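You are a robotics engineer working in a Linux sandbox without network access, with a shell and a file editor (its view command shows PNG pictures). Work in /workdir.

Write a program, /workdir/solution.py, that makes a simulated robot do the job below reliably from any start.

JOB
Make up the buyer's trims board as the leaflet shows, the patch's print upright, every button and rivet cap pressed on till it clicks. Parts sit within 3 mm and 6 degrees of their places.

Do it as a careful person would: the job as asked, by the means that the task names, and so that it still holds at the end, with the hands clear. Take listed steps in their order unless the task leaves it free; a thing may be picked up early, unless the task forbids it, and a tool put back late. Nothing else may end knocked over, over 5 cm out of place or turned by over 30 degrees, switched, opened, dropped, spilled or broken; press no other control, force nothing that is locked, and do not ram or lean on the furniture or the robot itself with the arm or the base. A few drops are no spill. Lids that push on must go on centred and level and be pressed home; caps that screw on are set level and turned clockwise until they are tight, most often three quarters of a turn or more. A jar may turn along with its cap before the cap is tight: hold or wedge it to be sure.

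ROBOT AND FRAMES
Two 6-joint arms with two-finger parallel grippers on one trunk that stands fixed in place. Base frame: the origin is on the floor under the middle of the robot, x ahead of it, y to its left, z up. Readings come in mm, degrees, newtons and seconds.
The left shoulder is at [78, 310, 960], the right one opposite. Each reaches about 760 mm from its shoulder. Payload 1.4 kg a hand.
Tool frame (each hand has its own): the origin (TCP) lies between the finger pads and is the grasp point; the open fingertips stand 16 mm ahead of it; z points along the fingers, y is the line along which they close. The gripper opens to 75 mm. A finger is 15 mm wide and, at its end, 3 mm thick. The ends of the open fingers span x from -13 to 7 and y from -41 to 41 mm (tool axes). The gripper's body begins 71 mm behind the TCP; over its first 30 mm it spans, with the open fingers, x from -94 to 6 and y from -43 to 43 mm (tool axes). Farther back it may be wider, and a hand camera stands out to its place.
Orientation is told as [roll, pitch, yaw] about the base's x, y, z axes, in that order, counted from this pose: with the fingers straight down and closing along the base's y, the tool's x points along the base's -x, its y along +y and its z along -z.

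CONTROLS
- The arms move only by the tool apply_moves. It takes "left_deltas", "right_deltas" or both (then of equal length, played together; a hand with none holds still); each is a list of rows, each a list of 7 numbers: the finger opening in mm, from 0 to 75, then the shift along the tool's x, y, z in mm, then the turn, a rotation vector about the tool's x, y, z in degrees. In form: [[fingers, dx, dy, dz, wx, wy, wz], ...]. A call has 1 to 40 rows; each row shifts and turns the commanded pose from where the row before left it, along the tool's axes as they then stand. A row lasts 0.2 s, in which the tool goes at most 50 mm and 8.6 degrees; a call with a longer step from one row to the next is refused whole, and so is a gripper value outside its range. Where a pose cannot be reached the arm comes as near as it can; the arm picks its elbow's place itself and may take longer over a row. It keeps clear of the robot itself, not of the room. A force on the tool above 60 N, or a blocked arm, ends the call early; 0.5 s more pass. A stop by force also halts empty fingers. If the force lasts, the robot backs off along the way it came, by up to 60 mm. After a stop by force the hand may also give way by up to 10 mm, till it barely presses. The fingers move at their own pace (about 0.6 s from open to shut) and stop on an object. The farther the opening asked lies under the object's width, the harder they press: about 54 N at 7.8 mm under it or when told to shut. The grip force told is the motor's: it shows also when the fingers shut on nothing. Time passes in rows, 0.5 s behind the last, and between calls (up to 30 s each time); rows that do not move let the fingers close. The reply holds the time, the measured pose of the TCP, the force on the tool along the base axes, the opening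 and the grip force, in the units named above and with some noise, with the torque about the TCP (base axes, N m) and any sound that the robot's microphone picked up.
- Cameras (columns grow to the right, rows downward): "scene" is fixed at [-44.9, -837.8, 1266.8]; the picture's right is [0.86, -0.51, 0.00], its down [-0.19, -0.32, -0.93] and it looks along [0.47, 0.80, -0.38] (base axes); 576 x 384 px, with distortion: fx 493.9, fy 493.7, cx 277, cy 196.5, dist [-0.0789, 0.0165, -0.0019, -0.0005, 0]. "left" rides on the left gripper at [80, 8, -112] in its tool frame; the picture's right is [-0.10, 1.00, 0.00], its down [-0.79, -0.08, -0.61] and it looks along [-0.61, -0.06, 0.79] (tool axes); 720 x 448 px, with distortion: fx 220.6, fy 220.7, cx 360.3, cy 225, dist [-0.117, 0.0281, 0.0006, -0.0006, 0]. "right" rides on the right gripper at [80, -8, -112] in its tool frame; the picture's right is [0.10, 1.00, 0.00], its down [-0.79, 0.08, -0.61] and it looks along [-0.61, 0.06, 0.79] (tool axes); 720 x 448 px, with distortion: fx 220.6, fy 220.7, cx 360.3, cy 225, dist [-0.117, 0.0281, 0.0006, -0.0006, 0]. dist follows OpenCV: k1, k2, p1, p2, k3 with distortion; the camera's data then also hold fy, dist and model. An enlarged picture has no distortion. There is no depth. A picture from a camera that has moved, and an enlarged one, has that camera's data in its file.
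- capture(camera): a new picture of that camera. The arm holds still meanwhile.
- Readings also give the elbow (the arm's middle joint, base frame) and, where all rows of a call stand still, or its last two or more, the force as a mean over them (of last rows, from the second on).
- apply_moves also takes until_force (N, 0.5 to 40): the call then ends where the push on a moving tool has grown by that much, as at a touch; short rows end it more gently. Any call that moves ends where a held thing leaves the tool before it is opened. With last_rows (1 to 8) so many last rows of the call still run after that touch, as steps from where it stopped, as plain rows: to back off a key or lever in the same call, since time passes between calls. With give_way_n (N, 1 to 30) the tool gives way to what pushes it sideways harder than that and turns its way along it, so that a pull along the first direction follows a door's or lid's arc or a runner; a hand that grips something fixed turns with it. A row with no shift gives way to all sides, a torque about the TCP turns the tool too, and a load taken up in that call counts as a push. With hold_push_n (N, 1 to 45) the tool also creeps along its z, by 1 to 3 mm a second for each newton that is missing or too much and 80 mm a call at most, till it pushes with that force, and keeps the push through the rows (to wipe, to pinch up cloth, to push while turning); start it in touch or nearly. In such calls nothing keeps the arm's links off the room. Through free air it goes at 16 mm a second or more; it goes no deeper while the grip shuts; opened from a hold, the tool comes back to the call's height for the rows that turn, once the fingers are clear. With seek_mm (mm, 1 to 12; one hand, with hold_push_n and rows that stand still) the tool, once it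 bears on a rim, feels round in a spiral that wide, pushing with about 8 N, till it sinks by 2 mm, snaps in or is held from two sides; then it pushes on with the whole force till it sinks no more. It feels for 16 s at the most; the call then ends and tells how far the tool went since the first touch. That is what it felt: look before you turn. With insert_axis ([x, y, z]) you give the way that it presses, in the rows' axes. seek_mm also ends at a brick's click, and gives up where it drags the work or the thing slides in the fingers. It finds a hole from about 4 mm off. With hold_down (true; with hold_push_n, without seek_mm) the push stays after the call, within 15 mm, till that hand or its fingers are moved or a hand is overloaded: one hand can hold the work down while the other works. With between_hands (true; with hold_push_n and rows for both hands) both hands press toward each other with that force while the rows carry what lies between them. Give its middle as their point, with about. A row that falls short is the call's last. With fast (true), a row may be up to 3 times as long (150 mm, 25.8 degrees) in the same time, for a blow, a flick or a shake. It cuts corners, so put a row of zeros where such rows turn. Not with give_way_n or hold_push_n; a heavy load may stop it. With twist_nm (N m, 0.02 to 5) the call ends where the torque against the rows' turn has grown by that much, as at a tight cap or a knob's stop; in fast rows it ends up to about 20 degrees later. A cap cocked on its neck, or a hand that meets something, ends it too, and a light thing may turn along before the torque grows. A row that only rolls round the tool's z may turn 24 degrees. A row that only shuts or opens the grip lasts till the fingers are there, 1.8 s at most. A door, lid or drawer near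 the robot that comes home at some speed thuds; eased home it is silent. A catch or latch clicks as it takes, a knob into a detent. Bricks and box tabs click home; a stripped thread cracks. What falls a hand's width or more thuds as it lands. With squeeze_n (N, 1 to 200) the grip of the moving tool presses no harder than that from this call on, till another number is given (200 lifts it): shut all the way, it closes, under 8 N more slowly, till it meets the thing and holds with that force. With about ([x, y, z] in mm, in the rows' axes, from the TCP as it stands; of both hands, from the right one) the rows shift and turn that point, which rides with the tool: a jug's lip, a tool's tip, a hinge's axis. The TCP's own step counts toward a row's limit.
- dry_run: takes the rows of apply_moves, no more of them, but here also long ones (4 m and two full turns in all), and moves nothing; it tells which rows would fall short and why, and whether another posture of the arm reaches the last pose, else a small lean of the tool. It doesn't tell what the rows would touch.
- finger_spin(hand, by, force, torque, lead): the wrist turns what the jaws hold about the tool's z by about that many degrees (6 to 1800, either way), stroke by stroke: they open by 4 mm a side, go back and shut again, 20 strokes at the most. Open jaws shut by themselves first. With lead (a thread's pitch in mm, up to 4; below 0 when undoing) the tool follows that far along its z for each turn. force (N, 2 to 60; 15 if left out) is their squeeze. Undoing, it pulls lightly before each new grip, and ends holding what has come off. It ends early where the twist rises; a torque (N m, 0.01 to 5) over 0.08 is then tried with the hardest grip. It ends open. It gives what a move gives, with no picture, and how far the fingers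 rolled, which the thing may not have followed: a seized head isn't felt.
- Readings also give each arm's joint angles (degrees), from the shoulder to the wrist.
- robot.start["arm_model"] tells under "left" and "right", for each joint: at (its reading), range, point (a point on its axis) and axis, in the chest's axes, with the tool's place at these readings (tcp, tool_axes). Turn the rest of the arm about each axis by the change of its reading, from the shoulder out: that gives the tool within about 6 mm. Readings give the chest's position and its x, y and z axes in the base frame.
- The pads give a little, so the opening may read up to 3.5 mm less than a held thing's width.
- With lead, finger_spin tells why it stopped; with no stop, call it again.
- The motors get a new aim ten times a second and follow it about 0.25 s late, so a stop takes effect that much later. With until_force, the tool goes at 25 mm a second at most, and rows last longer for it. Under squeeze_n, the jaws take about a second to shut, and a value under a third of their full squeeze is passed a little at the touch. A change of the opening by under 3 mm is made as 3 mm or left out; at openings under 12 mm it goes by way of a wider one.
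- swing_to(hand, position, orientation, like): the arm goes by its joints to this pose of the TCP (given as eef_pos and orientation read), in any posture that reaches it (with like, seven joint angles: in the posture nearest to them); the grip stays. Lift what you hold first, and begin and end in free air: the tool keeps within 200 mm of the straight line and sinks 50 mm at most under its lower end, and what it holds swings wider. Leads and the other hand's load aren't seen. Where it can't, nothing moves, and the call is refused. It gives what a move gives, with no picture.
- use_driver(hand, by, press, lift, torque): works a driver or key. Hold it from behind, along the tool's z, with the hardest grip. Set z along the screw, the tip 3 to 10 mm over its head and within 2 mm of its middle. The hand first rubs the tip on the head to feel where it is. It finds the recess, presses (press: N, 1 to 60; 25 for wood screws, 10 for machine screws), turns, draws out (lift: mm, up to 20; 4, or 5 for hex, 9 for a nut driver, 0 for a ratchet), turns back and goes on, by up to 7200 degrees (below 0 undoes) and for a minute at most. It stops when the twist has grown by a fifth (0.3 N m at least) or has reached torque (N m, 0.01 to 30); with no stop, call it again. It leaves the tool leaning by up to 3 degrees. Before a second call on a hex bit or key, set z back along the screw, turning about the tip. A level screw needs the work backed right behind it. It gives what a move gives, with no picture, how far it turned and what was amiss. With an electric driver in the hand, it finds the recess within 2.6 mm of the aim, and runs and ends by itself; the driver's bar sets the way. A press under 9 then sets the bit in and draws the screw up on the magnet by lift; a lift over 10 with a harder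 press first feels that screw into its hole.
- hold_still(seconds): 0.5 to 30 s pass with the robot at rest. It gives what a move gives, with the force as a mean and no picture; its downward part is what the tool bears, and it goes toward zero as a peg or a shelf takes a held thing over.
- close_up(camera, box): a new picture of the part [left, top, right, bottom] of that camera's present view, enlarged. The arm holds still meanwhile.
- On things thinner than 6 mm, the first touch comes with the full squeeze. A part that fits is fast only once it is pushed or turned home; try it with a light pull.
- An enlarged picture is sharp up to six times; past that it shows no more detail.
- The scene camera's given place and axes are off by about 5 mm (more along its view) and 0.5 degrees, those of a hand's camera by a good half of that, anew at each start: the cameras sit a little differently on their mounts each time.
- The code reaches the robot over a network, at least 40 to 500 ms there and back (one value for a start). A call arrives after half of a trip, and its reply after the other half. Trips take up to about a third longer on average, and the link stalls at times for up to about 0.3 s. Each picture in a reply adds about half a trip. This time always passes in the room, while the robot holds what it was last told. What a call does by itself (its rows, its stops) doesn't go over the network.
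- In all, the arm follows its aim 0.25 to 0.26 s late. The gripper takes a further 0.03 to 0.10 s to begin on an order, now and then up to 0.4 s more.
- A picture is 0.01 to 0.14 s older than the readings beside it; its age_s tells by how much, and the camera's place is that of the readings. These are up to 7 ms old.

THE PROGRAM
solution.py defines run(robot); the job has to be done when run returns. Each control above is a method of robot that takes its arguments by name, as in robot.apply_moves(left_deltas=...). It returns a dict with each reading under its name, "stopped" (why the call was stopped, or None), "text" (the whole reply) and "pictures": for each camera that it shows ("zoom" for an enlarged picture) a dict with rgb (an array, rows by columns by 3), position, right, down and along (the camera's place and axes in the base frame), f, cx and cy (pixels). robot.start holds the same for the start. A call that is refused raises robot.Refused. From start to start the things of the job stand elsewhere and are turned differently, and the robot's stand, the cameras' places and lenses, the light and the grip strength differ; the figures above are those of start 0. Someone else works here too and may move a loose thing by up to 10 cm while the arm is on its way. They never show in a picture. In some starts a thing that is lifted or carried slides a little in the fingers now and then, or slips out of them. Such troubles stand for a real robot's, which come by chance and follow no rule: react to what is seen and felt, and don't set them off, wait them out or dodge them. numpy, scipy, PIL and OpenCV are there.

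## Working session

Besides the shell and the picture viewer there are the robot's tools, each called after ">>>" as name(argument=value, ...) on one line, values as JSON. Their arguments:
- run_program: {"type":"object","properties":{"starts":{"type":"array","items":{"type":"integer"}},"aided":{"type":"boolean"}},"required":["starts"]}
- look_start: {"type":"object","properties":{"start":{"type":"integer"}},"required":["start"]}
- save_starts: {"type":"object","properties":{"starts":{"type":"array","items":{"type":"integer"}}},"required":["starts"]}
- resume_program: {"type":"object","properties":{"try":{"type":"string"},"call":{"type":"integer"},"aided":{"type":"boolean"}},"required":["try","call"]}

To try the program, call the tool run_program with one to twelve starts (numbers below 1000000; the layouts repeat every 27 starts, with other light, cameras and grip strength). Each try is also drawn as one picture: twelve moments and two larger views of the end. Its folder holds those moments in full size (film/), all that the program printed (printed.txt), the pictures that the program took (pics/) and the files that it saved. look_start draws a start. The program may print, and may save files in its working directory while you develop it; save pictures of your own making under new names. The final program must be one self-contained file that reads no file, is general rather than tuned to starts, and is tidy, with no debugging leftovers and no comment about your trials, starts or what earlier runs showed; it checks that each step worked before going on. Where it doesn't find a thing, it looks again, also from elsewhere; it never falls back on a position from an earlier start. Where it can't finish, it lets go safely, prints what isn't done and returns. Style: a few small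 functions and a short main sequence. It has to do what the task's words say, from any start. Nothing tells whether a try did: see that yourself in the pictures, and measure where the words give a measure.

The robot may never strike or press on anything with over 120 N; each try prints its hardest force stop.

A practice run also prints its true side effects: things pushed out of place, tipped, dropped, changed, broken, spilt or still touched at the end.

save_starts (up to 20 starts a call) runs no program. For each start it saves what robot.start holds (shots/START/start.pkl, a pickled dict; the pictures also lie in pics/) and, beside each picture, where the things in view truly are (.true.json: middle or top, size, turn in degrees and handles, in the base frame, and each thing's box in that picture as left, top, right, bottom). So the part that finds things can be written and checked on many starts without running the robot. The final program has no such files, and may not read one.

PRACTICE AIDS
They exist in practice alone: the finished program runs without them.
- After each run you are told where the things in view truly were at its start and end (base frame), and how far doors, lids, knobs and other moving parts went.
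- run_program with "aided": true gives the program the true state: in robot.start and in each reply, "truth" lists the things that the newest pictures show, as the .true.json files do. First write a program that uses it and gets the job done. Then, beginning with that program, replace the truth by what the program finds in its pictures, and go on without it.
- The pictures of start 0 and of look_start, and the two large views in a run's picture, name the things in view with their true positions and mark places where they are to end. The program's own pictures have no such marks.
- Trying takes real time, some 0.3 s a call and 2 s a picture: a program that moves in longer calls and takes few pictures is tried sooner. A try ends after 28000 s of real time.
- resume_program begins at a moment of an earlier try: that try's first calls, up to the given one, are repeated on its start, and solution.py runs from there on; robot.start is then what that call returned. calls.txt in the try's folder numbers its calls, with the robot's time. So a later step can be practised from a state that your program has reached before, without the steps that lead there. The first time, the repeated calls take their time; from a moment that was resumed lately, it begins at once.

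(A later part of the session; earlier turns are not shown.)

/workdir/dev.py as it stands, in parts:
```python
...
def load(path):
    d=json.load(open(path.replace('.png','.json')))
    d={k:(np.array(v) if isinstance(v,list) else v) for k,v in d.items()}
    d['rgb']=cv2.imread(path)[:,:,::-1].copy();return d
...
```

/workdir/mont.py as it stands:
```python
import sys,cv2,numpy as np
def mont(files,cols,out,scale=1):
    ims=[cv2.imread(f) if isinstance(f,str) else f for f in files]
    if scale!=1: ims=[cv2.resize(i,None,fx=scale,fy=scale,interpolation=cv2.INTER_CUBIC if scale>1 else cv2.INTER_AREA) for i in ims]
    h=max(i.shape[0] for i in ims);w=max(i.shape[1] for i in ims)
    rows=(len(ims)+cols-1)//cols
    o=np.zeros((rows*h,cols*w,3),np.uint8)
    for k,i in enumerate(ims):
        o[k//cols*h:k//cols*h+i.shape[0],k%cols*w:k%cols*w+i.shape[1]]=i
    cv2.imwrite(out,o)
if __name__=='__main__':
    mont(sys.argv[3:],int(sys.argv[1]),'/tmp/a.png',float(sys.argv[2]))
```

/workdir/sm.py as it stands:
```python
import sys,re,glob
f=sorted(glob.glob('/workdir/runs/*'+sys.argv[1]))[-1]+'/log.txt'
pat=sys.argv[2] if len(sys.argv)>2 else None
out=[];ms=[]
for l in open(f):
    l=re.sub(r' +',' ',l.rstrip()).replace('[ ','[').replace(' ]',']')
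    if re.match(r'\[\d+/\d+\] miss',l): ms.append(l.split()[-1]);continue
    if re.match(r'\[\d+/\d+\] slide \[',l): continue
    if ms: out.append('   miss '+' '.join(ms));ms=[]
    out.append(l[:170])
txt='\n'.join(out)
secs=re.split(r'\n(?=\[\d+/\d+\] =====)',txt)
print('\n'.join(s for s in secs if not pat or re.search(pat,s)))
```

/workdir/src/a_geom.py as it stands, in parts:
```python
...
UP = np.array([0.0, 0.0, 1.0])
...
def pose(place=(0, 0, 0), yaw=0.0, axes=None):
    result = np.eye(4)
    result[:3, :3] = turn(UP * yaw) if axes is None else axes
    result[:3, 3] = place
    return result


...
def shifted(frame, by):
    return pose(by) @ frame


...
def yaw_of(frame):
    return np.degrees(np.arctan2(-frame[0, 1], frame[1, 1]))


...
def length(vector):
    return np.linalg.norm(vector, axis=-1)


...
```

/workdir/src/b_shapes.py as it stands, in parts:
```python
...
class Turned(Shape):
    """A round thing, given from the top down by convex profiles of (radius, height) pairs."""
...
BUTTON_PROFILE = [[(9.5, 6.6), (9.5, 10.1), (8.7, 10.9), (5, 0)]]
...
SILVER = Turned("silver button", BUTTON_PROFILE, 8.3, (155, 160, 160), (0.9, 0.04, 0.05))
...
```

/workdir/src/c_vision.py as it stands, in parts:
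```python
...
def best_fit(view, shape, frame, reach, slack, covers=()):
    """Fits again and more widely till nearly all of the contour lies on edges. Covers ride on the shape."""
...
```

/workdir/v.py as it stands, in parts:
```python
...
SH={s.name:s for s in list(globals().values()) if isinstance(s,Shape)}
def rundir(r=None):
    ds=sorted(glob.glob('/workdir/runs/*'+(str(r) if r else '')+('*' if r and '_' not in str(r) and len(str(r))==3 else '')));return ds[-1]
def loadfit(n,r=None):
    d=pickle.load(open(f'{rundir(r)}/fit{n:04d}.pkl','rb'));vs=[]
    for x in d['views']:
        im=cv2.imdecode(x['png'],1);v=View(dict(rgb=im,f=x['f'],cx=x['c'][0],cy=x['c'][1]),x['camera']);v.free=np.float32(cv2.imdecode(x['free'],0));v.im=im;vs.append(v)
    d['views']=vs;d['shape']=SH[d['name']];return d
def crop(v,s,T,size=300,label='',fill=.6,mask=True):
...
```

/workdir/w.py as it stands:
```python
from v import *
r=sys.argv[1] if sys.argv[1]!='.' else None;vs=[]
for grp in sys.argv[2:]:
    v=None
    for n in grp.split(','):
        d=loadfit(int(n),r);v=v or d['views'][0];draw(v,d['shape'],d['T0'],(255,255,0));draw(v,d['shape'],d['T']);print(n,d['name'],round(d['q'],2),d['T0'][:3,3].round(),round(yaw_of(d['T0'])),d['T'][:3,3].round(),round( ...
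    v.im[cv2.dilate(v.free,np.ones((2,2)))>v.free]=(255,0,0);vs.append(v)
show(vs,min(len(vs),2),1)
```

```bash
cd /workdir && grep -v miss runs/032_start19/log.txt | cut -c1-150; python3 v.py 032_start19 450 $(grep ' grip ' runs/032_start19/log.txt | sed 's/\[\([0-9]*\).*/\1/' | awk '{print $1+1}')
```

```text
[6/32] grip 90 -27 59 58.9 0.1
[7/35] grip 90 -27 55 55.1 0.1
[8/38] grip 90 -27 52 51.3 0.1
[12/52] grip 90 -20 59 58.9 0.1
[13/55] grip 90 -20 55 54.7 0.7
[14/58] grip 90 -20 52 50.9 0.5
[18/72] grip 90 5 59 58.9 0.1
[19/75] grip 90 5 55 55.1 0.8
[24/91] grip 0 -7.5 71 71.1 0.0
[25/94] grip 0 -7.5 68 68.0 0.6
[26/97] grip 0 -7.5 65 64.2 0.8
[27/101] TIME 91 {'swing_to': 5, 'n_swing_to': 9, 'apply_moves': 52, 'n_apply_moves': 46, 'close_up': 22, 'n_close_up': 35, 'hold_still': 12, 'n_hold_
```

View /tmp/a.png

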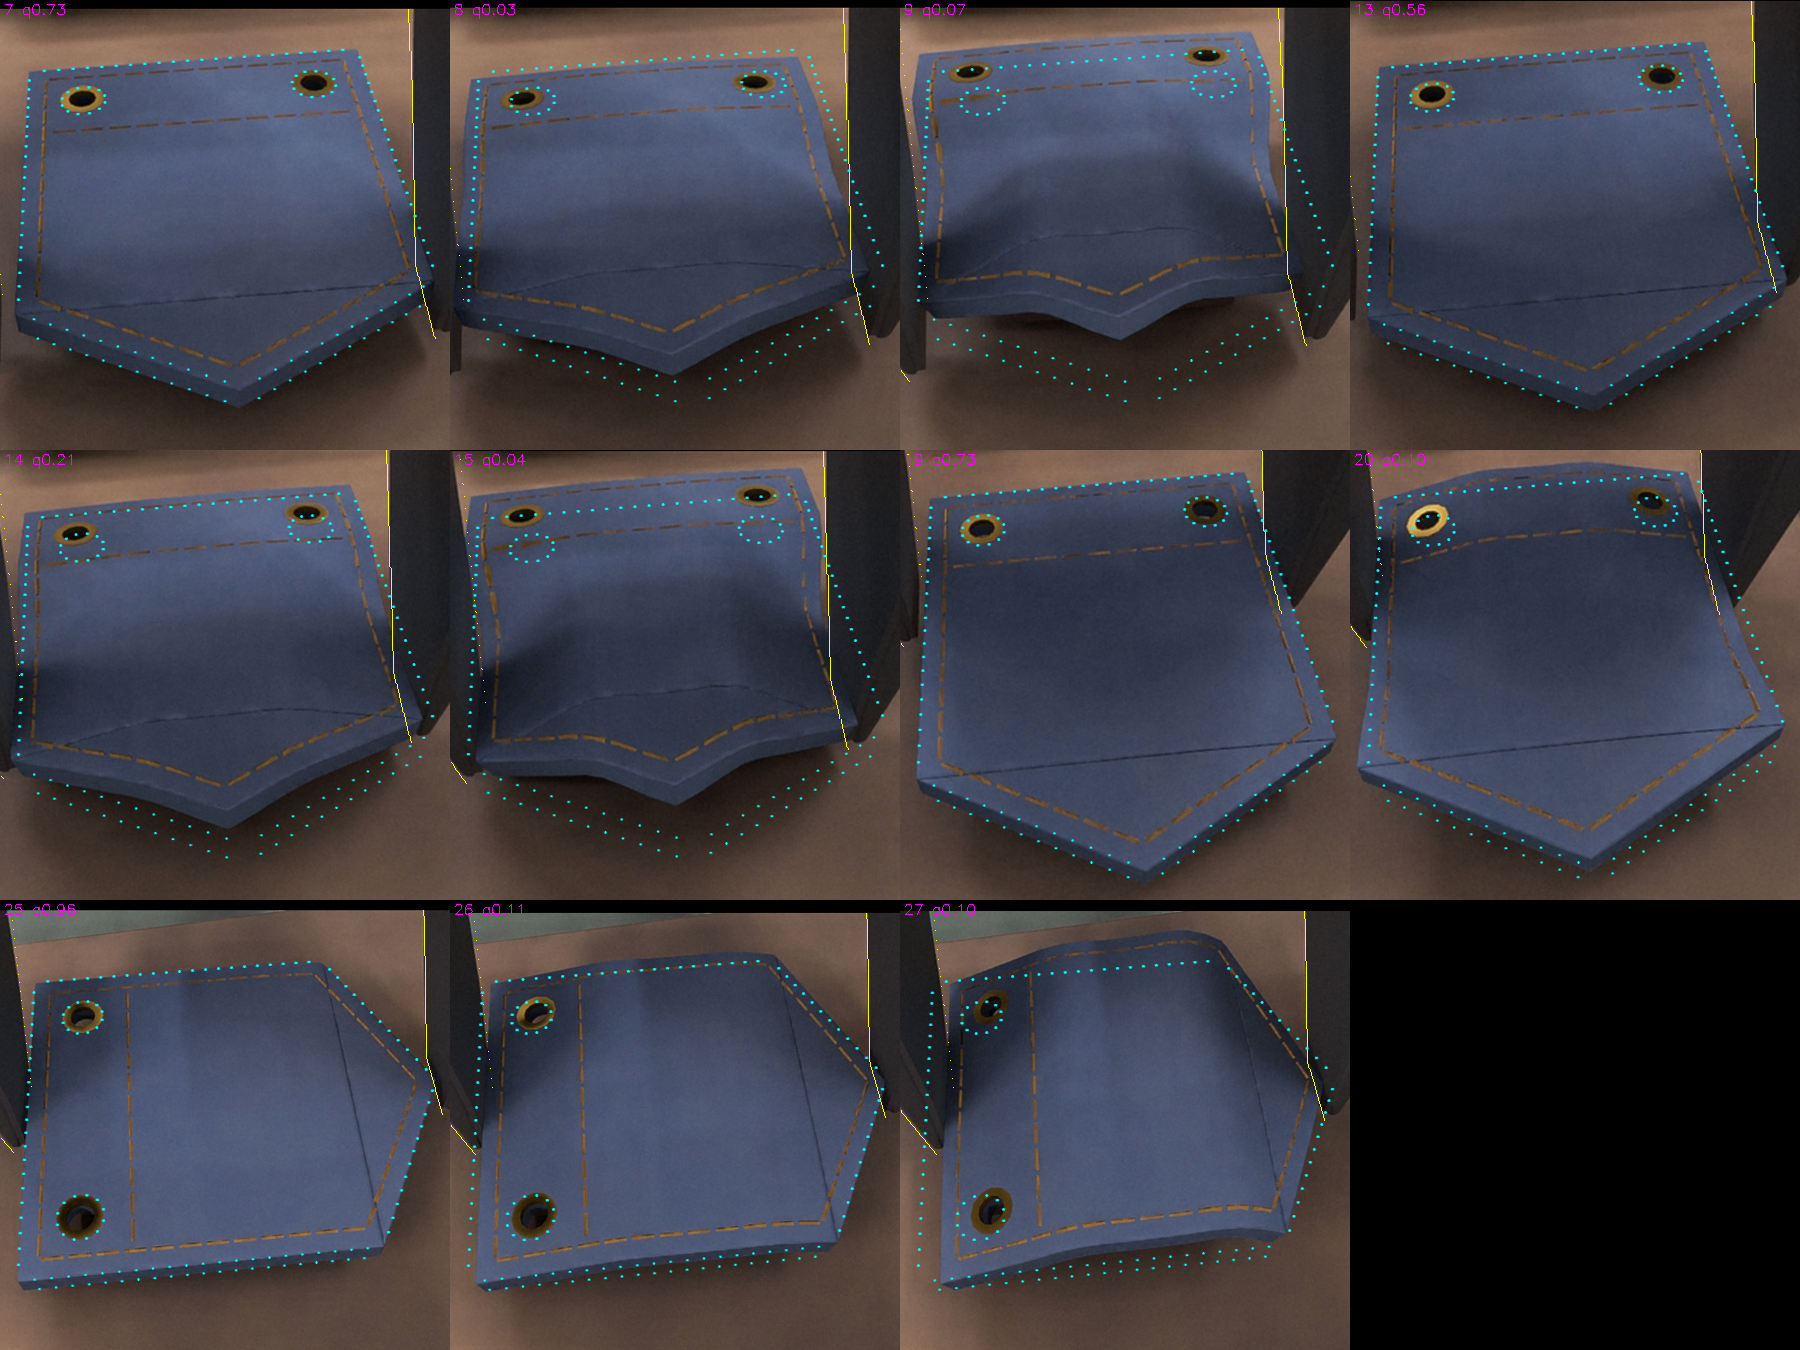

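```bash
cd /workdir; python3 sm.py 033_start18 'TROUBLE' | cut -c1-150 | head -90; ls runs/033_start18 | grep -v '^fit' | head -20; cat runs/033_start18/printed.txt | head
```

```text
[7/46] ===== work trims board 256
[8/52] way [-100. -60. 0.]
[8/52] grip left yaw 300 tilt 10 0.1
   miss 2.53 0.25 0.76
[12/64] gripped [-1.35 1.11 0.09] 2.4
[21/82] slid [-97.73 -62.08 0.] [-1.44 1.58 -0.61] 10 [4. 0.3 7.1]
[23/91] spot [329.81 283.72 740.9] 0 8.79852990577415 2052
[23/91] grip left yaw 90 tilt 5 0.5
   miss 0.35 0.94
[26/103] gripped [-0.15 -0.01 -0.09] 55.1
[26/117] grip left yaw -90 tilt 10 0.1
   miss 0.77 0.97
[29/129] gripped [-0.33 -0.54 0.55] 56.8
[31/134] held q0.22 [-5.91 -17.92 -5.57] 1.8 56.8
[31/134] TROUBLE the pocket does not sit well in the fingers
[32/136] held q0.23 [-6.21 -4.97 -3.95] 2.6 56.8
[32/136] LOST
[54/213] ===== zip [-40. 6.]
[55/218] spot [304.7 432.77 740.55] 20 14.491196106926896 432
[55/218] grip left yaw 90 tilt 10 0.7
   miss 0.57 0.66
[58/230] gripped [-3.18 -0.45 -2.18] 27.5
[58/234] TEXT apply_moves stopped in row 13 (left hand): the held thing left the tool; the commanded pose is now the measured one
[58/234] TROUBLE the left arm stopped in row 13 (left hand): the held thing left the tool; the commanded pose is now the measured one
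[59/236] held q0.76 [-1.21 5.51 -4.99] 44.6 0.3
[59/236] LOST
[60/245] ===== fly [-94. 6.]
[61/249] spot [254.73 -142.3 740.82] -140 19.204583389190223 306
[61/249] grip left yaw 90 tilt 20 5.1
   miss 0.38 1.49 0.5
[65/262] gripped [-0.96 1.38 -0.02] 39.1
[65/274] grip right yaw 90 tilt 10 0.2
[67/284] TROUBLE the fly is not where it was expected
[68/292] grip right yaw 90 tilt 10 0.2
[68/298] TROUBLE the fly is not where it was expected
[69/305] grip right yaw 90 tilt 10 0.2
[69/311] TROUBLE the fly is not where it was expected
[70/318] grip right yaw 90 tilt 10 0.2
[70/324] TROUBLE the fly is not where it was expected
[71/331] grip right yaw 90 tilt 10 0.2
[71/337] TROUBLE the fly is not where it was expected
[86/382] ===== silver button [-94. 24.]
[86/382] grip right yaw 0 tilt 10 0.4
   miss 1.61 0.33 0.79
[94/396] gripped [-0.29 0.77 -0.02] 0.0
[96/401] held q0.35 [1.21 -2.26 1.28] 0.9 0.0
[96/401] TROUBLE the silver button does not sit well in the fingers
[97/403] held q0.30 [-0.35 3.29 -5.94] 1.7 0.0
[97/403] LOST
bare0008.pkl
bare0023.pkl
bare0034.pkl
bare0055.pkl
bare0061.pkl
bare0257.pkl
calls.txt
film
film.png
log.txt
pics
printed.txt
solution.py
not done: ['pocket', 'zip', 'fly', 'silver button']
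```

```bash
cd /workdir && python3 v.py 033_start18 300 58 59 65 88 89 90 91 92 93 94 96 97; cp /tmp/a.png /tmp/b.png; python3 w.py 033_start18 66 67 87 95; python3 - <<'E'
from v import *
for n in range(84,100):
    d=loadfit(n,'033_start18');print(n,d['name'],round(d['q'],2),d['T'][:3,3].round(1),round(yaw_of(d['T'])))
E
```

```text
66 fly 0.9 [ 248. -128.  747.] -140 [ 253. -134.  739.] -136 0.6
67 fly 0.0 [ 253. -134.  739.] -136 [ 252. -134.  739.] -135 0.6
87 rivet board 0.91 [ 477. -123.  738.] -103 [ 478. -125.  740.] -103 0.9
95 trims board 0.89 [331.  99. 759.] 15 [332.  97. 758.] 15 0.7
84 gold button 1.0 [223.6 132.9 763.2] 69
85 trims board 0.89 [330.7  99.  758.9] 15
86 gold button 0.93 [224.2 132.7 762.6] 15
87 rivet board 0.91 [ 478.4 -125.4  740.4] -103
88 silver button 0.82 [444.3 -30.2 740.2] -103
89 silver button 0.68 [443.5 -28.6 745.2] -103
90 silver button 0.68 [443.5 -28.6 745.3] -103
91 silver button 0.69 [444.  -28.9 745.2] 35
92 silver button 0.69 [444.  -29.  745.2] 35
93 silver button 0.65 [443.3 -28.9 746.7] 35
94 silver button 0.65 [443.2 -28.9 746.8] 35
95 trims board 0.89 [332.4  96.6 757.5] 15
96 silver button 0.35 [235.2  98.6 828.6] 67
97 silver button 0.3 [228.3  95.6 866.5] 67
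98 trims board 0.95 [329.8  83.1 752.1] 10
99 rivet board 0.93 [ 467.1 -130.4  735.5] -100
```

View /tmp/b.png

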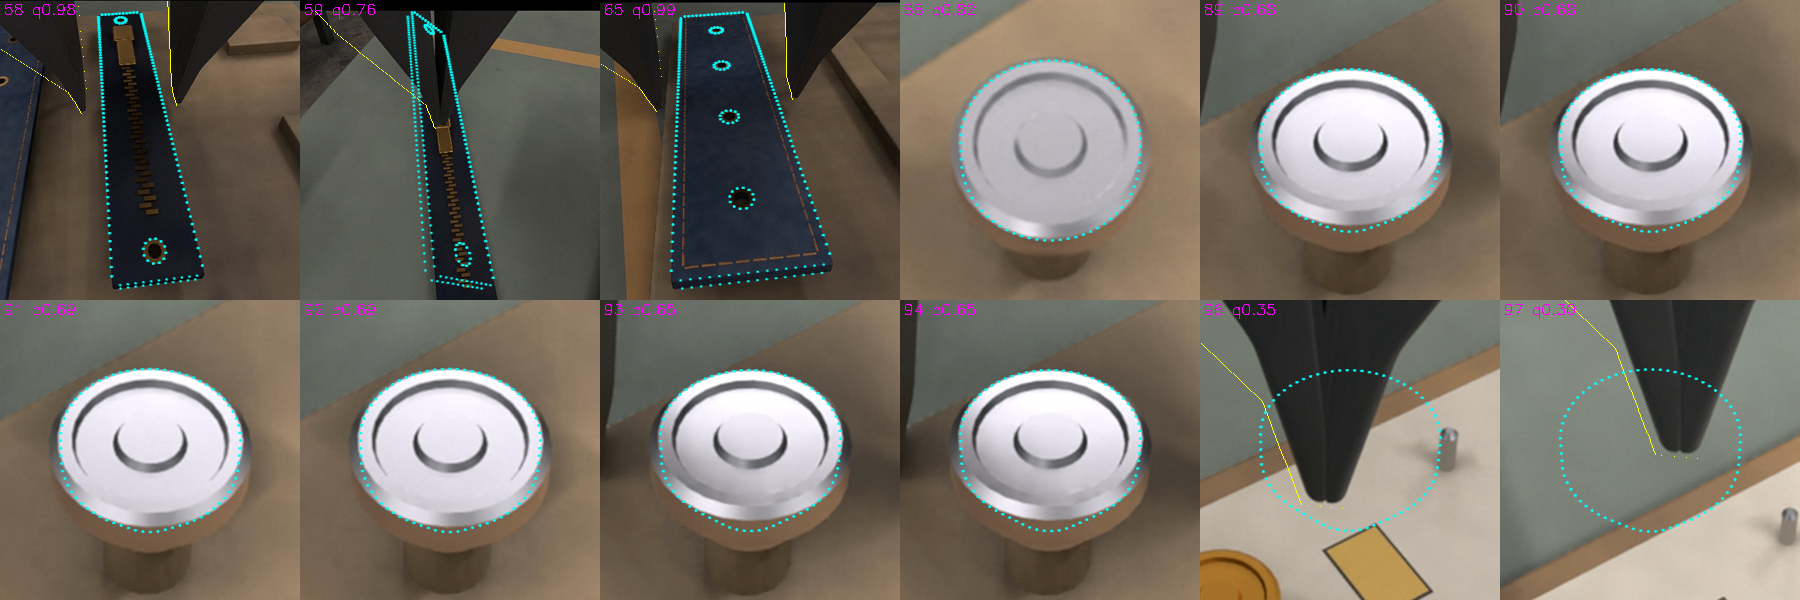

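View /tmp/a.png

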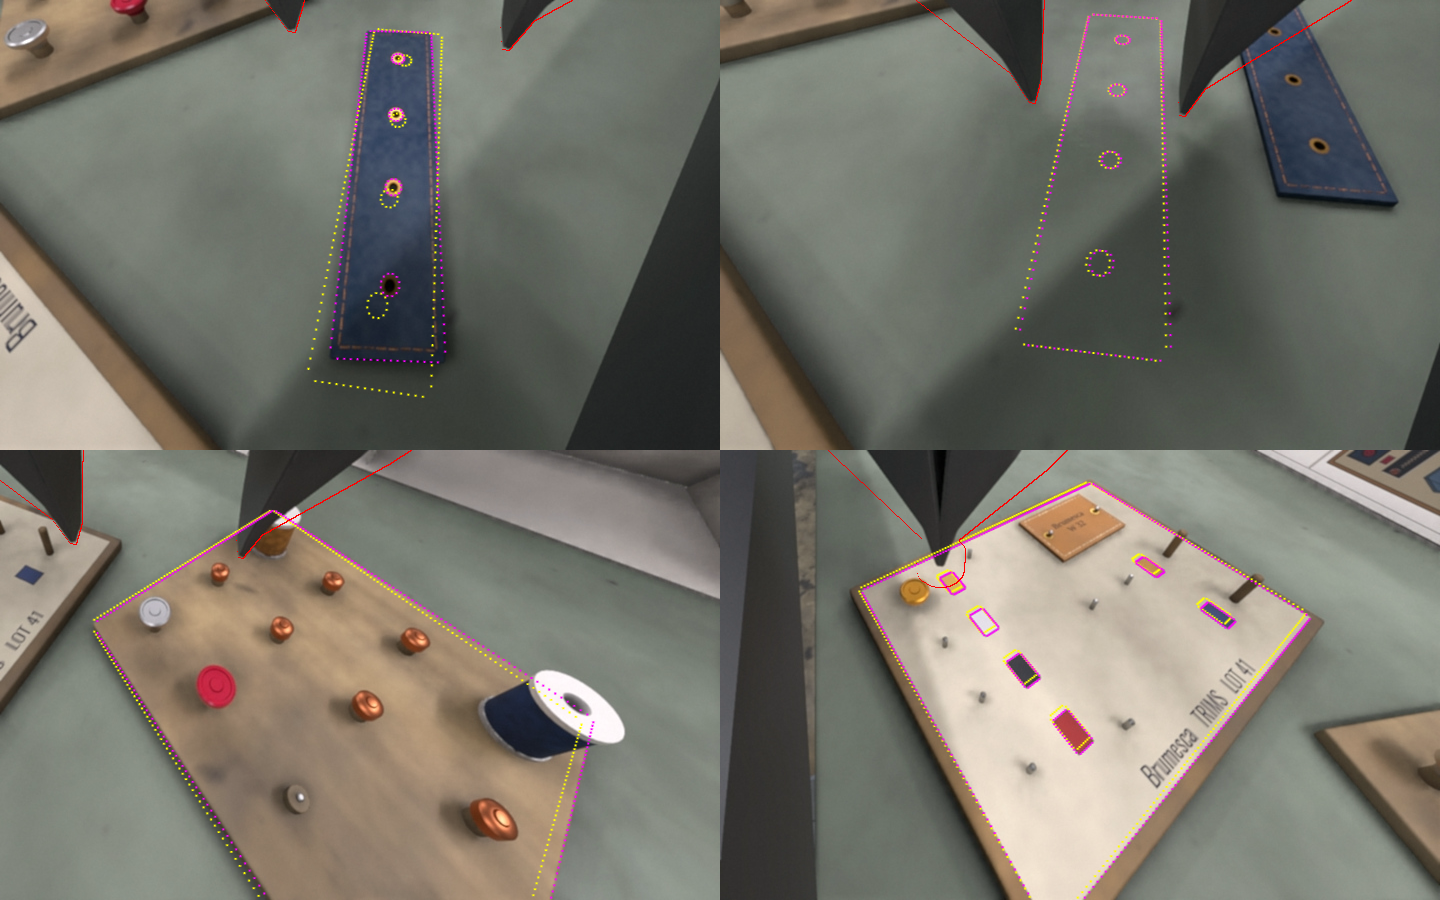

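```bash
cd /workdir && cat > t10.py <<'E'
from v import *
def meta(r):
    out=[]
    for f in sorted(glob.glob(rundir(r)+'/fit*.pkl')):
        d=pickle.load(open(f,'rb'));out.append((int(f[-8:-4]),d['name'],d['T0'],d['T'],d['q'],d['a'],d['views'][0]['camera']))
    return out
if __name__=='__main__':
  for r in sys.argv[1:]:
    m=meta(r);print(r)
    for i in range(1,len(m)):
        if m[i-1][1]=='rivet board' and SH[m[i][1]].round:
            j=i
            while j+1<len(m) and m[j+1][1]==m[i][1] and m[j+1][5][0][0]==10: j+=1
            print('  ',m[i][0],m[i][1][:6],(m[i][3]-m[i][2])[:3,3].round(1),round(m[i][4],2),'| end-tray',(m[j][3]-m[i][2])[:3,3].round(1),round(m[j][4],2))
E
python3 t10.py 033_start18 033_start7 033_start9 033_start12 031_start19
```

```text
033_start18
   74 gold b [ 0.2 -0.   0. ] 0.88 | end-tray [-1.5  1.7  0.5] 0.93
   88 silver [  7.5   7.5 -16.2] 0.82 | end-tray [ 6.4  8.7 -9.6] 0.65
   100 black  [ 1.6 -0.2 -2. ] 0.83 | end-tray [-1.   0.7  0.4] 0.86
   113 red bu [0.3 0.3 0.4] 0.93 | end-tray [-0.7  1.2  0.8] 0.92
   126 rivet  [0.9 0.4 0.4] 1.0 | end-tray [0.8 1.8 0.3] 1.0
   143 rivet  [0.8 0.3 0.2] 1.0 | end-tray [-0.4  3.1  0.3] 1.0
   161 rivet  [0.4 0.3 0.1] 1.0 | end-tray [-0.9  2.4  1. ] 1.0
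   180 rivet  [ 1.1  0.2 -0.5] 1.0 | end-tray [-0.1  0.8  0.2] 1.0
   199 rivet  [1.1 0.6 0.2] 1.0 | end-tray [-0.2  2.8  0.1] 1.0
   215 rivet  [ 0.9  0.6 -0.1] 0.99 | end-tray [0.1 2.8 0.6] 1.0
   233 spool [2.1 1.3 2.1] 0.87 | end-tray [0.  4.1 1.8] 0.89
   245 spool [-0.1  0.3  1.8] 0.86 | end-tray [-0.6  2.   0.8] 0.88
033_start7
   85 gold b [ 0.3  0.6 -0.2] 0.89 | end-tray [-0.8  1.5  0.7] 0.86
   102 silver [ 0.6  1.1 -0.6] 0.75 | end-tray [-0.7  1.1  0.3] 0.89
   121 black  [-0.2  0.   0.1] 0.92 | end-tray [-0.8  1.9 -0.3] 0.92
   138 red bu [-0.1  0.   0.6] 0.96 | end-tray [-0.7  0.8  0.5] 0.93
   155 rivet  [0.5 0.  1.1] 1.0 | end-tray [0.3 1.1 1.4] 1.0
   173 rivet  [ 0.5 -0.3  0.7] 0.99 | end-tray [-0.3  1.8  0.4] 0.99
   190 rivet  [ 0.1 -0.3  0.5] 1.0 | end-tray [-0.7  1.2  0.6] 1.0
   208 rivet  [ 0.1 -0.4  0.5] 0.99 | end-tray [-0.3  1.5  0.6] 0.99
   226 rivet  [ 0.8 -0.   0.5] 1.0 | end-tray [0.1 3.  0.3] 1.0
   243 rivet  [ 0.3 -0.3  0.5] 1.0 | end-tray [-0.3  1.8  0.4] 1.0
   267 spool [ 1.  -2.2  1.9] 0.84 | end-tray [-0.1  0.4  1.4] 0.85
   282 spool [ 0.7 -1.9  1.8] 0.78 | end-tray [ 0.2 -1.6  1.7] 0.81
033_start9
   112 gold b [-0.1 -0.2  0.5] 0.83 | end-tray [-1.  -0.6  1.4] 1.0
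   127 silver [0.3 0.9 0.9] 0.89 | end-tray [0.2 2.7 0. ] 0.93
   145 black  [ 0.5 -0.3 -0.8] 0.78 | end-tray [ 0.   0.6 -0.3] 0.94
   161 red bu [-0.1 -0.   1.1] 0.93 | end-tray [-0.6  0.9  1. ] 0.97
   173 rivet  [0.5 0.5 0.6] 1.0 | end-tray [-0.2  2.1  0.4] 0.99
   192 rivet  [ 0.7 -0.2  0.4] 1.0 | end-tray [0.8 1.7 0.3] 0.99
   205 rivet  [ 0.2 -0.4  0.8] 1.0 | end-tray [0.5 0.9 0.6] 0.99
   223 rivet  [ 0.1 -0.7  0.5] 1.0 | end-tray [0.2 0.5 0.3] 0.99
   236 rivet  [ 1.  -0.   0.4] 0.99 | end-tray [0.6 0.7 0.3] 0.99
   258 rivet  [ 1.  -0.4  0.3] 1.0 | end-tray [1.  1.  0.4] 0.99
   275 spool [ 0.7 -1.8  1.9] 0.76 | end-tray [ 0.3 -1.   1.6] 0.83
   287 spool [ 0.1 -1.7  2.1] 0.82 | end-tray [0.7 0.2 1.7] 0.81
033_start12
   82 gold b [-0.3 -0.   1.1] 0.88 | end-tray [-0.4  0.7  1.2] 0.99
   101 silver [-0.   0.6  1.3] 0.85 | end-tray [-0.1  1.   1.3] 0.96
   119 black  [ 0.1 -0.5  0.1] 0.93 | end-tray [0.  1.  0.4] 0.93
   138 red bu [0.1 0.2 1. ] 0.94 | end-tray [0.7 0.6 1. ] 0.93
   156 rivet  [0.5 0.2 0.8] 1.0 | end-tray [0.3 2.4 1.2] 1.0
   175 rivet  [ 0.7 -0.1  0.7] 1.0 | end-tray [1.4 2.  0.3] 1.0
   193 rivet  [ 0.6 -0.3  0.3] 0.99 | end-tray [1.3 1.3 0.1] 1.0
   235 rivet  [ 0.6 -0.7  0.6] 0.99 | end-tray [ 1.5  0.7 -0.1] 1.0
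   253 rivet  [ 1.  -0.3  0.4] 1.0 | end-tray [1.4 0.5 0.3] 0.97
   271 rivet  [ 1.  -0.2  0.5] 0.96 | end-tray [1.8 0.5 0. ] 0.99
   289 spool [ 0.7 -0.7  1.8] 0.8 | end-tray [0.9 1.1 1.9] 0.82
   302 spool [ 0.8 -0.6  1.8] 0.76 | end-tray [1.1 0.3 1.7] 0.76
031_start19
   115 gold b [ 0.8  0.5 -1.3] 0.86 | end-tray [-0.6  1.5  0.3] 0.88
   129 silver [ 0.6 -0.3 -1. ] 0.79 | end-tray [-0.5  0.5  1.1] 0.9
   174 black  [-0.6 -0.8  0.4] 0.97 | end-tray [ 1.  -0.5  0.1] 0.88
   188 red bu [-0.  -1.4 -1.1] 0.88 | end-tray [-0.6 -1.9  0.6] 0.93
   199 rivet  [0.1 0.4 0.2] 1.0 | end-tray [-0.8  4.2  0.1] 0.99
   219 rivet  [ 0.1 -0.2  0.3] 0.97 | end-tray [-86.  141.7 -16.4] 1.0
   235 rivet  [ 0.  -0.5  0.1] 1.0 | end-tray [-0.3  0.9  0.4] 0.99
   253 rivet  [ 0.1 -0.4  0.3] 0.99 | end-tray [-0.2  2.2 -0.5] 0.99
   276 rivet  [0.2 0.3 0.6] 1.0 | end-tray [-0.8  2.5  0. ] 1.0
   298 rivet  [ 0.1 -0.3  0.3] 1.0 | end-tray [-0.1  2.2  0.6] 1.0
   318 spool [-0.4 -0.8  1.6] 0.99 | end-tray [-1.1  2.6  1.3] 0.99
   332 spool [-1.3 -1.2  1.7] 0.96 | end-tray [-1.7  1.6  0.8] 1.0
```

```bash
cd /workdir && cat > t11.py <<'E'
from v import *
out=[];o2=[]
T=loadfit(88,'033_start18')['T0'];T=shifted(T,UP*.5)
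for n in (88,89,91,93):
    d=loadfit(n,'033_start18');v=d['views'][0]
    T,q=best_fit(v,SILVER,T,4.75,(10,10,.01,.01,.01,.01))
    T2,q2=best_fit(v,SILVER,T,3,(3,3,3,.01,.01,.01));print(n,T[:3,3],q,(T2-T)[:3,3],q2)
    out.append(crop(v,SILVER,T,400));o2.append(crop(v,SILVER,T2,400))
mont(out+o2,4,'/tmp/a.png')
E
python3 t11.py; for r in 033_start7 033_start9 033_start12 031_start19; do python3 sm.py $r 'silver' | cut -c1-120; done
```

```text
88 [437.55 -35.82 756.92] 0.4444444444444444 [  6.72   5.61 -16.69] 0.8194444444444444
89 [435.06 -35.98 756.92] 0.8194444444444444 [ 0.23  0.18 -0.39] 0.8194444444444444
91 [435.6  -35.97 756.92] 0.7916666666666666 [ 0.12  0.08 -0.2 ] 0.8194444444444444
93 [435.19 -35.81 756.92] 0.875 [-0.17 -0.14  0.26] 0.8472222222222222
[100/290] ===== silver button [-94. 24.]
[100/290] grip right yaw 0 tilt 25 11.0
   miss 0.66 0.56
[105/302] gripped [-1.34 0.7 -0.84] 17.5
[107/307] held q0.88 [0.84 -0.01 -0.28] 0.2 17.5
   miss 4.85 0.6
[111/314] held q0.84 [-0.34 -0.05 0.32] 0.5 17.5
[111/314] lowered [-0.67 1.27 4.24] 2.2
   miss 2.96 3.08 2.16 1.09
[117/325] held q0.86 [0.01 0.01 -0.01] 0.3 17.5
[117/325] lowered [-0.83 0.12 1.18] 2.2
[117/326] push 4 [2.4 2.1 8.1] [347.7 188.8 770.2]
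[117/327] TEXT apply_moves heard: snap
[117/327] push 9 [-1.1 -2.2 10.] [347.3 188. 768.]
[119/333] seat [-0.58 -0.01 -0.33] True
[125/386] ===== silver button [-94. 24.]
[125/386] grip right yaw 0 tilt 5 0.1
   miss 1.19 0.22 1.11 0.54
[131/402] gripped [-1.48 -0.52 -0.22] 17.9
[133/407] held q0.92 [-0.42 0.08 -0.46] 0.5 17.9
   miss 0.92
[136/412] held q0.96 [-0.24 -0.02 0.33] 0.3 17.9
[136/412] lowered [1.06 -0.21 0.24] 1.3
[136/413] push 4 [-0.1 -0.6 5.4] [309. -117. 766.5]
[136/414] push 9 [0.2 -0.2 9.9] [309.1 -117.2 766.1]
[136/415] push 15 [0.6 1.3 16.] [308.8 -117.4 765.7]
[138/421] seat [0.14 -0.2 1.06]
[138/422] grip right yaw 0 tilt 10 0.1
   miss 1.52 0.28
[141/432] push 5 [-1.1 -1.2 9.3] [311. -115.6 774.4]
[141/433] push 10 [-0.8 -1.2 13.5] [310.9 -115.5 773.8]
[141/434] TEXT apply_moves heard: snap
[141/434] push 16 [-0.1 -1.2 19.9] [310.5 -115.9 772.7]
[143/438] seat [0.2 0.12 -0.02] True
[98/347] ===== silver button [-94. 24.]
[127/335] ===== silver button [-94. 24.] left yaw 0 tilt 25 6.4
   miss 0.47 0.56
[133/352] held q0.86 [4.07 0.1 17.67] 0.5 17.5
   miss 5.27 2.95 1.24
[143/363] held q0.86 [4.14 0.11 17.53] 1.7 17.5
[143/363] lowered [-5.45 4.56 -2.13 -5.45 4.56 -2.13] [-1.4 0.7 2.3] False
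   miss 2.02 2.19 18.4 17.48 1.33
[152/377] held q0.88 [4.15 0.14 17.52] 1.9 17.5
[152/377] lowered [2.25 -1.83 1.33 2.25 -1.83 1.33] [0.6 0.5 1.9] False
   miss 1.32 9.99 8.2 2.18 6.3 9.17 2.67 1.51
[169/399] held q0.84 [4.22 0.1 17.41] 1.7 17.5
[169/399] lowered [0.78 0.2 1.5 0.78 0.2 1.5] [0.1 -0.8 1.2] False
[169/400] push 4 [0.6 -0.7 3.7] [482.2 89.7 778.1]
[169/401] push 9 [-1.4 0.9 8.3] [481.5 90. 776.9]
[169/402] push 15 [-0.2 -0.3 14.8] [480. 89.7 775.5]
[172/408] seat [6.57 -4.14 0.26] [-0. 0. 0.]
[172/408] TROUBLE the silver button is not on its seat
```

View /tmp/a.png

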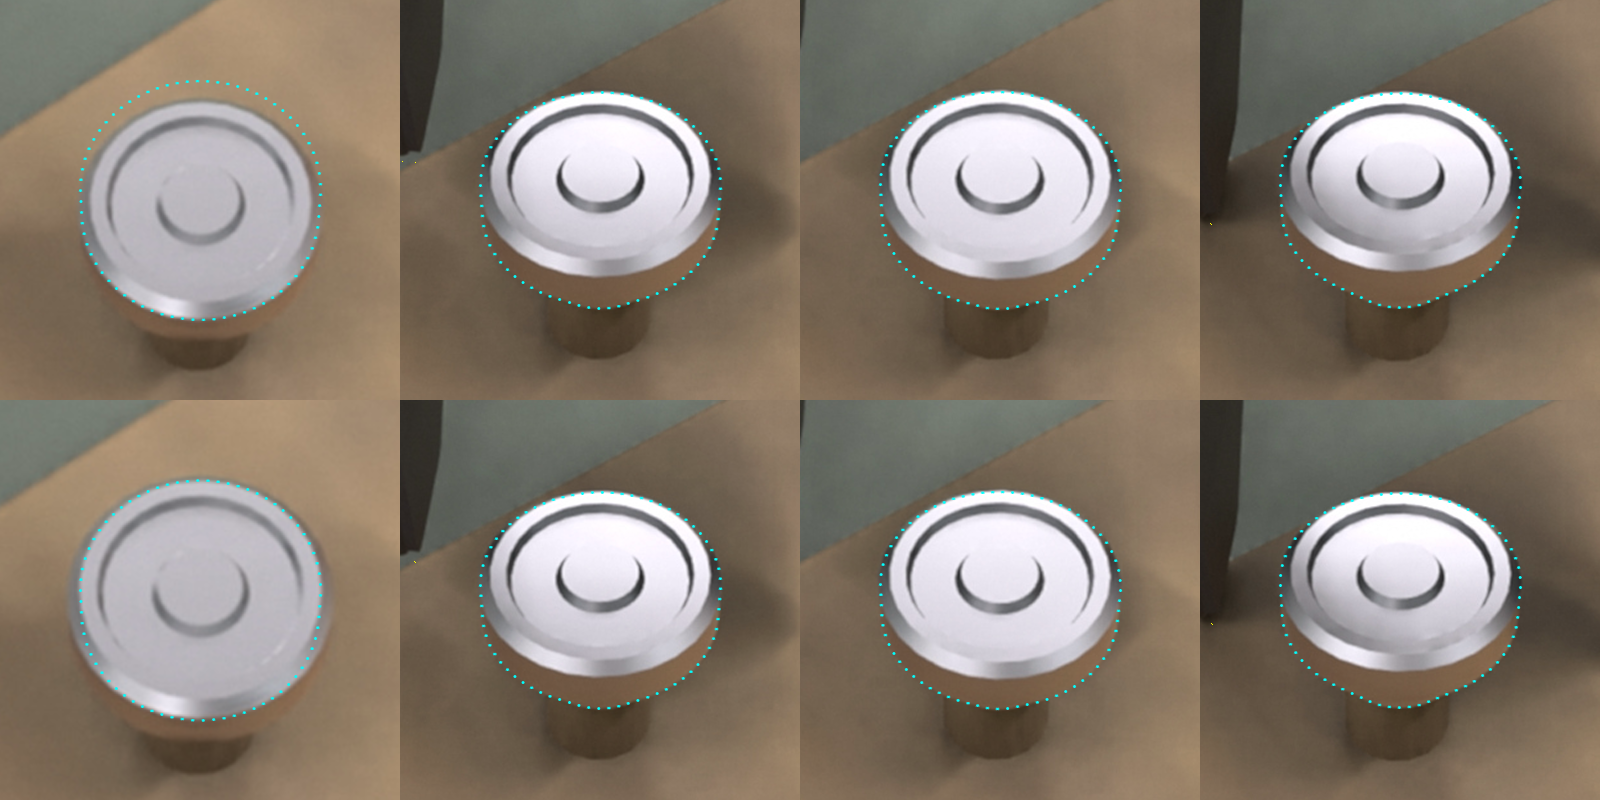

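```bash
cd /workdir && cat > t12.py <<'E'
from v import *
from t10 import meta
rng=np.random.default_rng(0)
P={'old':BUTTON_PROFILE,'two':[[(8.7,10.9),(9.5,10.1)],[(9.5,6.6),(9.45,10.0),(5,0)]],
   'three':[[(8.7,10.9),(8.7,10.89)],[(8.65,10.85),(9.5,10.1)],[(9.5,6.6),(9.45,10.0),(5,0)]]}
res={}
for r in ('033_start18','033_start7','033_start9','033_start12','031_start19','031_start7'):
    for n,name,T0,T,q,a,_ in meta(r):
        if 'button' not in name or (name[0]!='s' and n%3): continue
        if r=='033_start18' and name[0]=='s':
            if n>94: continue
            T=pose((435.3,-35.9,756.9)) if n>88 else shifted(T0,UP*.5)
        v=loadfit(n,r)['views'][0]
        for k in range(4):
            S=shifted(T,rng.normal(0,1.5,3))
            for key,p in P.items():
                s=Turned(name,p,8.3,(1,1,1),(1,1,1))
                F,qq=best_fit(v,s,S,4,(10,10,10,.01,.01,.01))
                res.setdefault((name,key),[]).append((length((F-T)[:3,3]),qq))
for k,x in res.items():
    x=np.array(x);g=x[:,0]<2.5;print(k,len(x),'bad',(~g).sum(),'med err',np.median(x[:,0]).round(2),'q good',np.percentile(x[g,1],[0,5,50]),'q bad',x[~g,1].max() if (~g).any() else '')
E
time python3 t12.py
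```

```text
('gold button', 'old') 40 bad 0 med err 0.02 q good [0.83 0.85 0.9 ] q bad 
('gold button', 'two') 40 bad 2 med err 0.18 q good [0.85 0.85 0.93] q bad 0.8045977011494253
('gold button', 'three') 40 bad 1 med err 0.21 q good [0.87 0.87 0.93] q bad 0.7751937984496124
('silver button', 'old') 188 bad 21 med err 0.03 q good [0.71 0.77 0.88] q bad 0.9027777777777778
('silver button', 'two') 188 bad 17 med err 0.19 q good [0.81 0.82 0.89] q bad 0.7931034482758621
('silver button', 'three') 188 bad 9 med err 0.31 q good [0.73 0.84 0.91] q bad 0.7933884297520661
('black button', 'old') 48 bad 1 med err 0.04 q good [0.75 0.76 0.93] q bad 0.7924528301886793
('black button', 'two') 48 bad 0 med err 0.29 q good [0.8  0.8  0.93] q bad 
('black button', 'three') 48 bad 0 med err 0.16 q good [0.7 0.7 0.9] q bad 
('red button', 'old') 44 bad 0 med err 0.02 q good [0.92 0.92 0.94] q bad 
('red button', 'two') 44 bad 1 med err 0.2 q good [0.77 0.78 0.94] q bad 0.45045045045045046
('red button', 'three') 44 bad 0 med err 0.12 q good [0.74 0.74 0.89] q bad 
real	1m11.894s
user	2m19.539s
sys	0m1.249s
```

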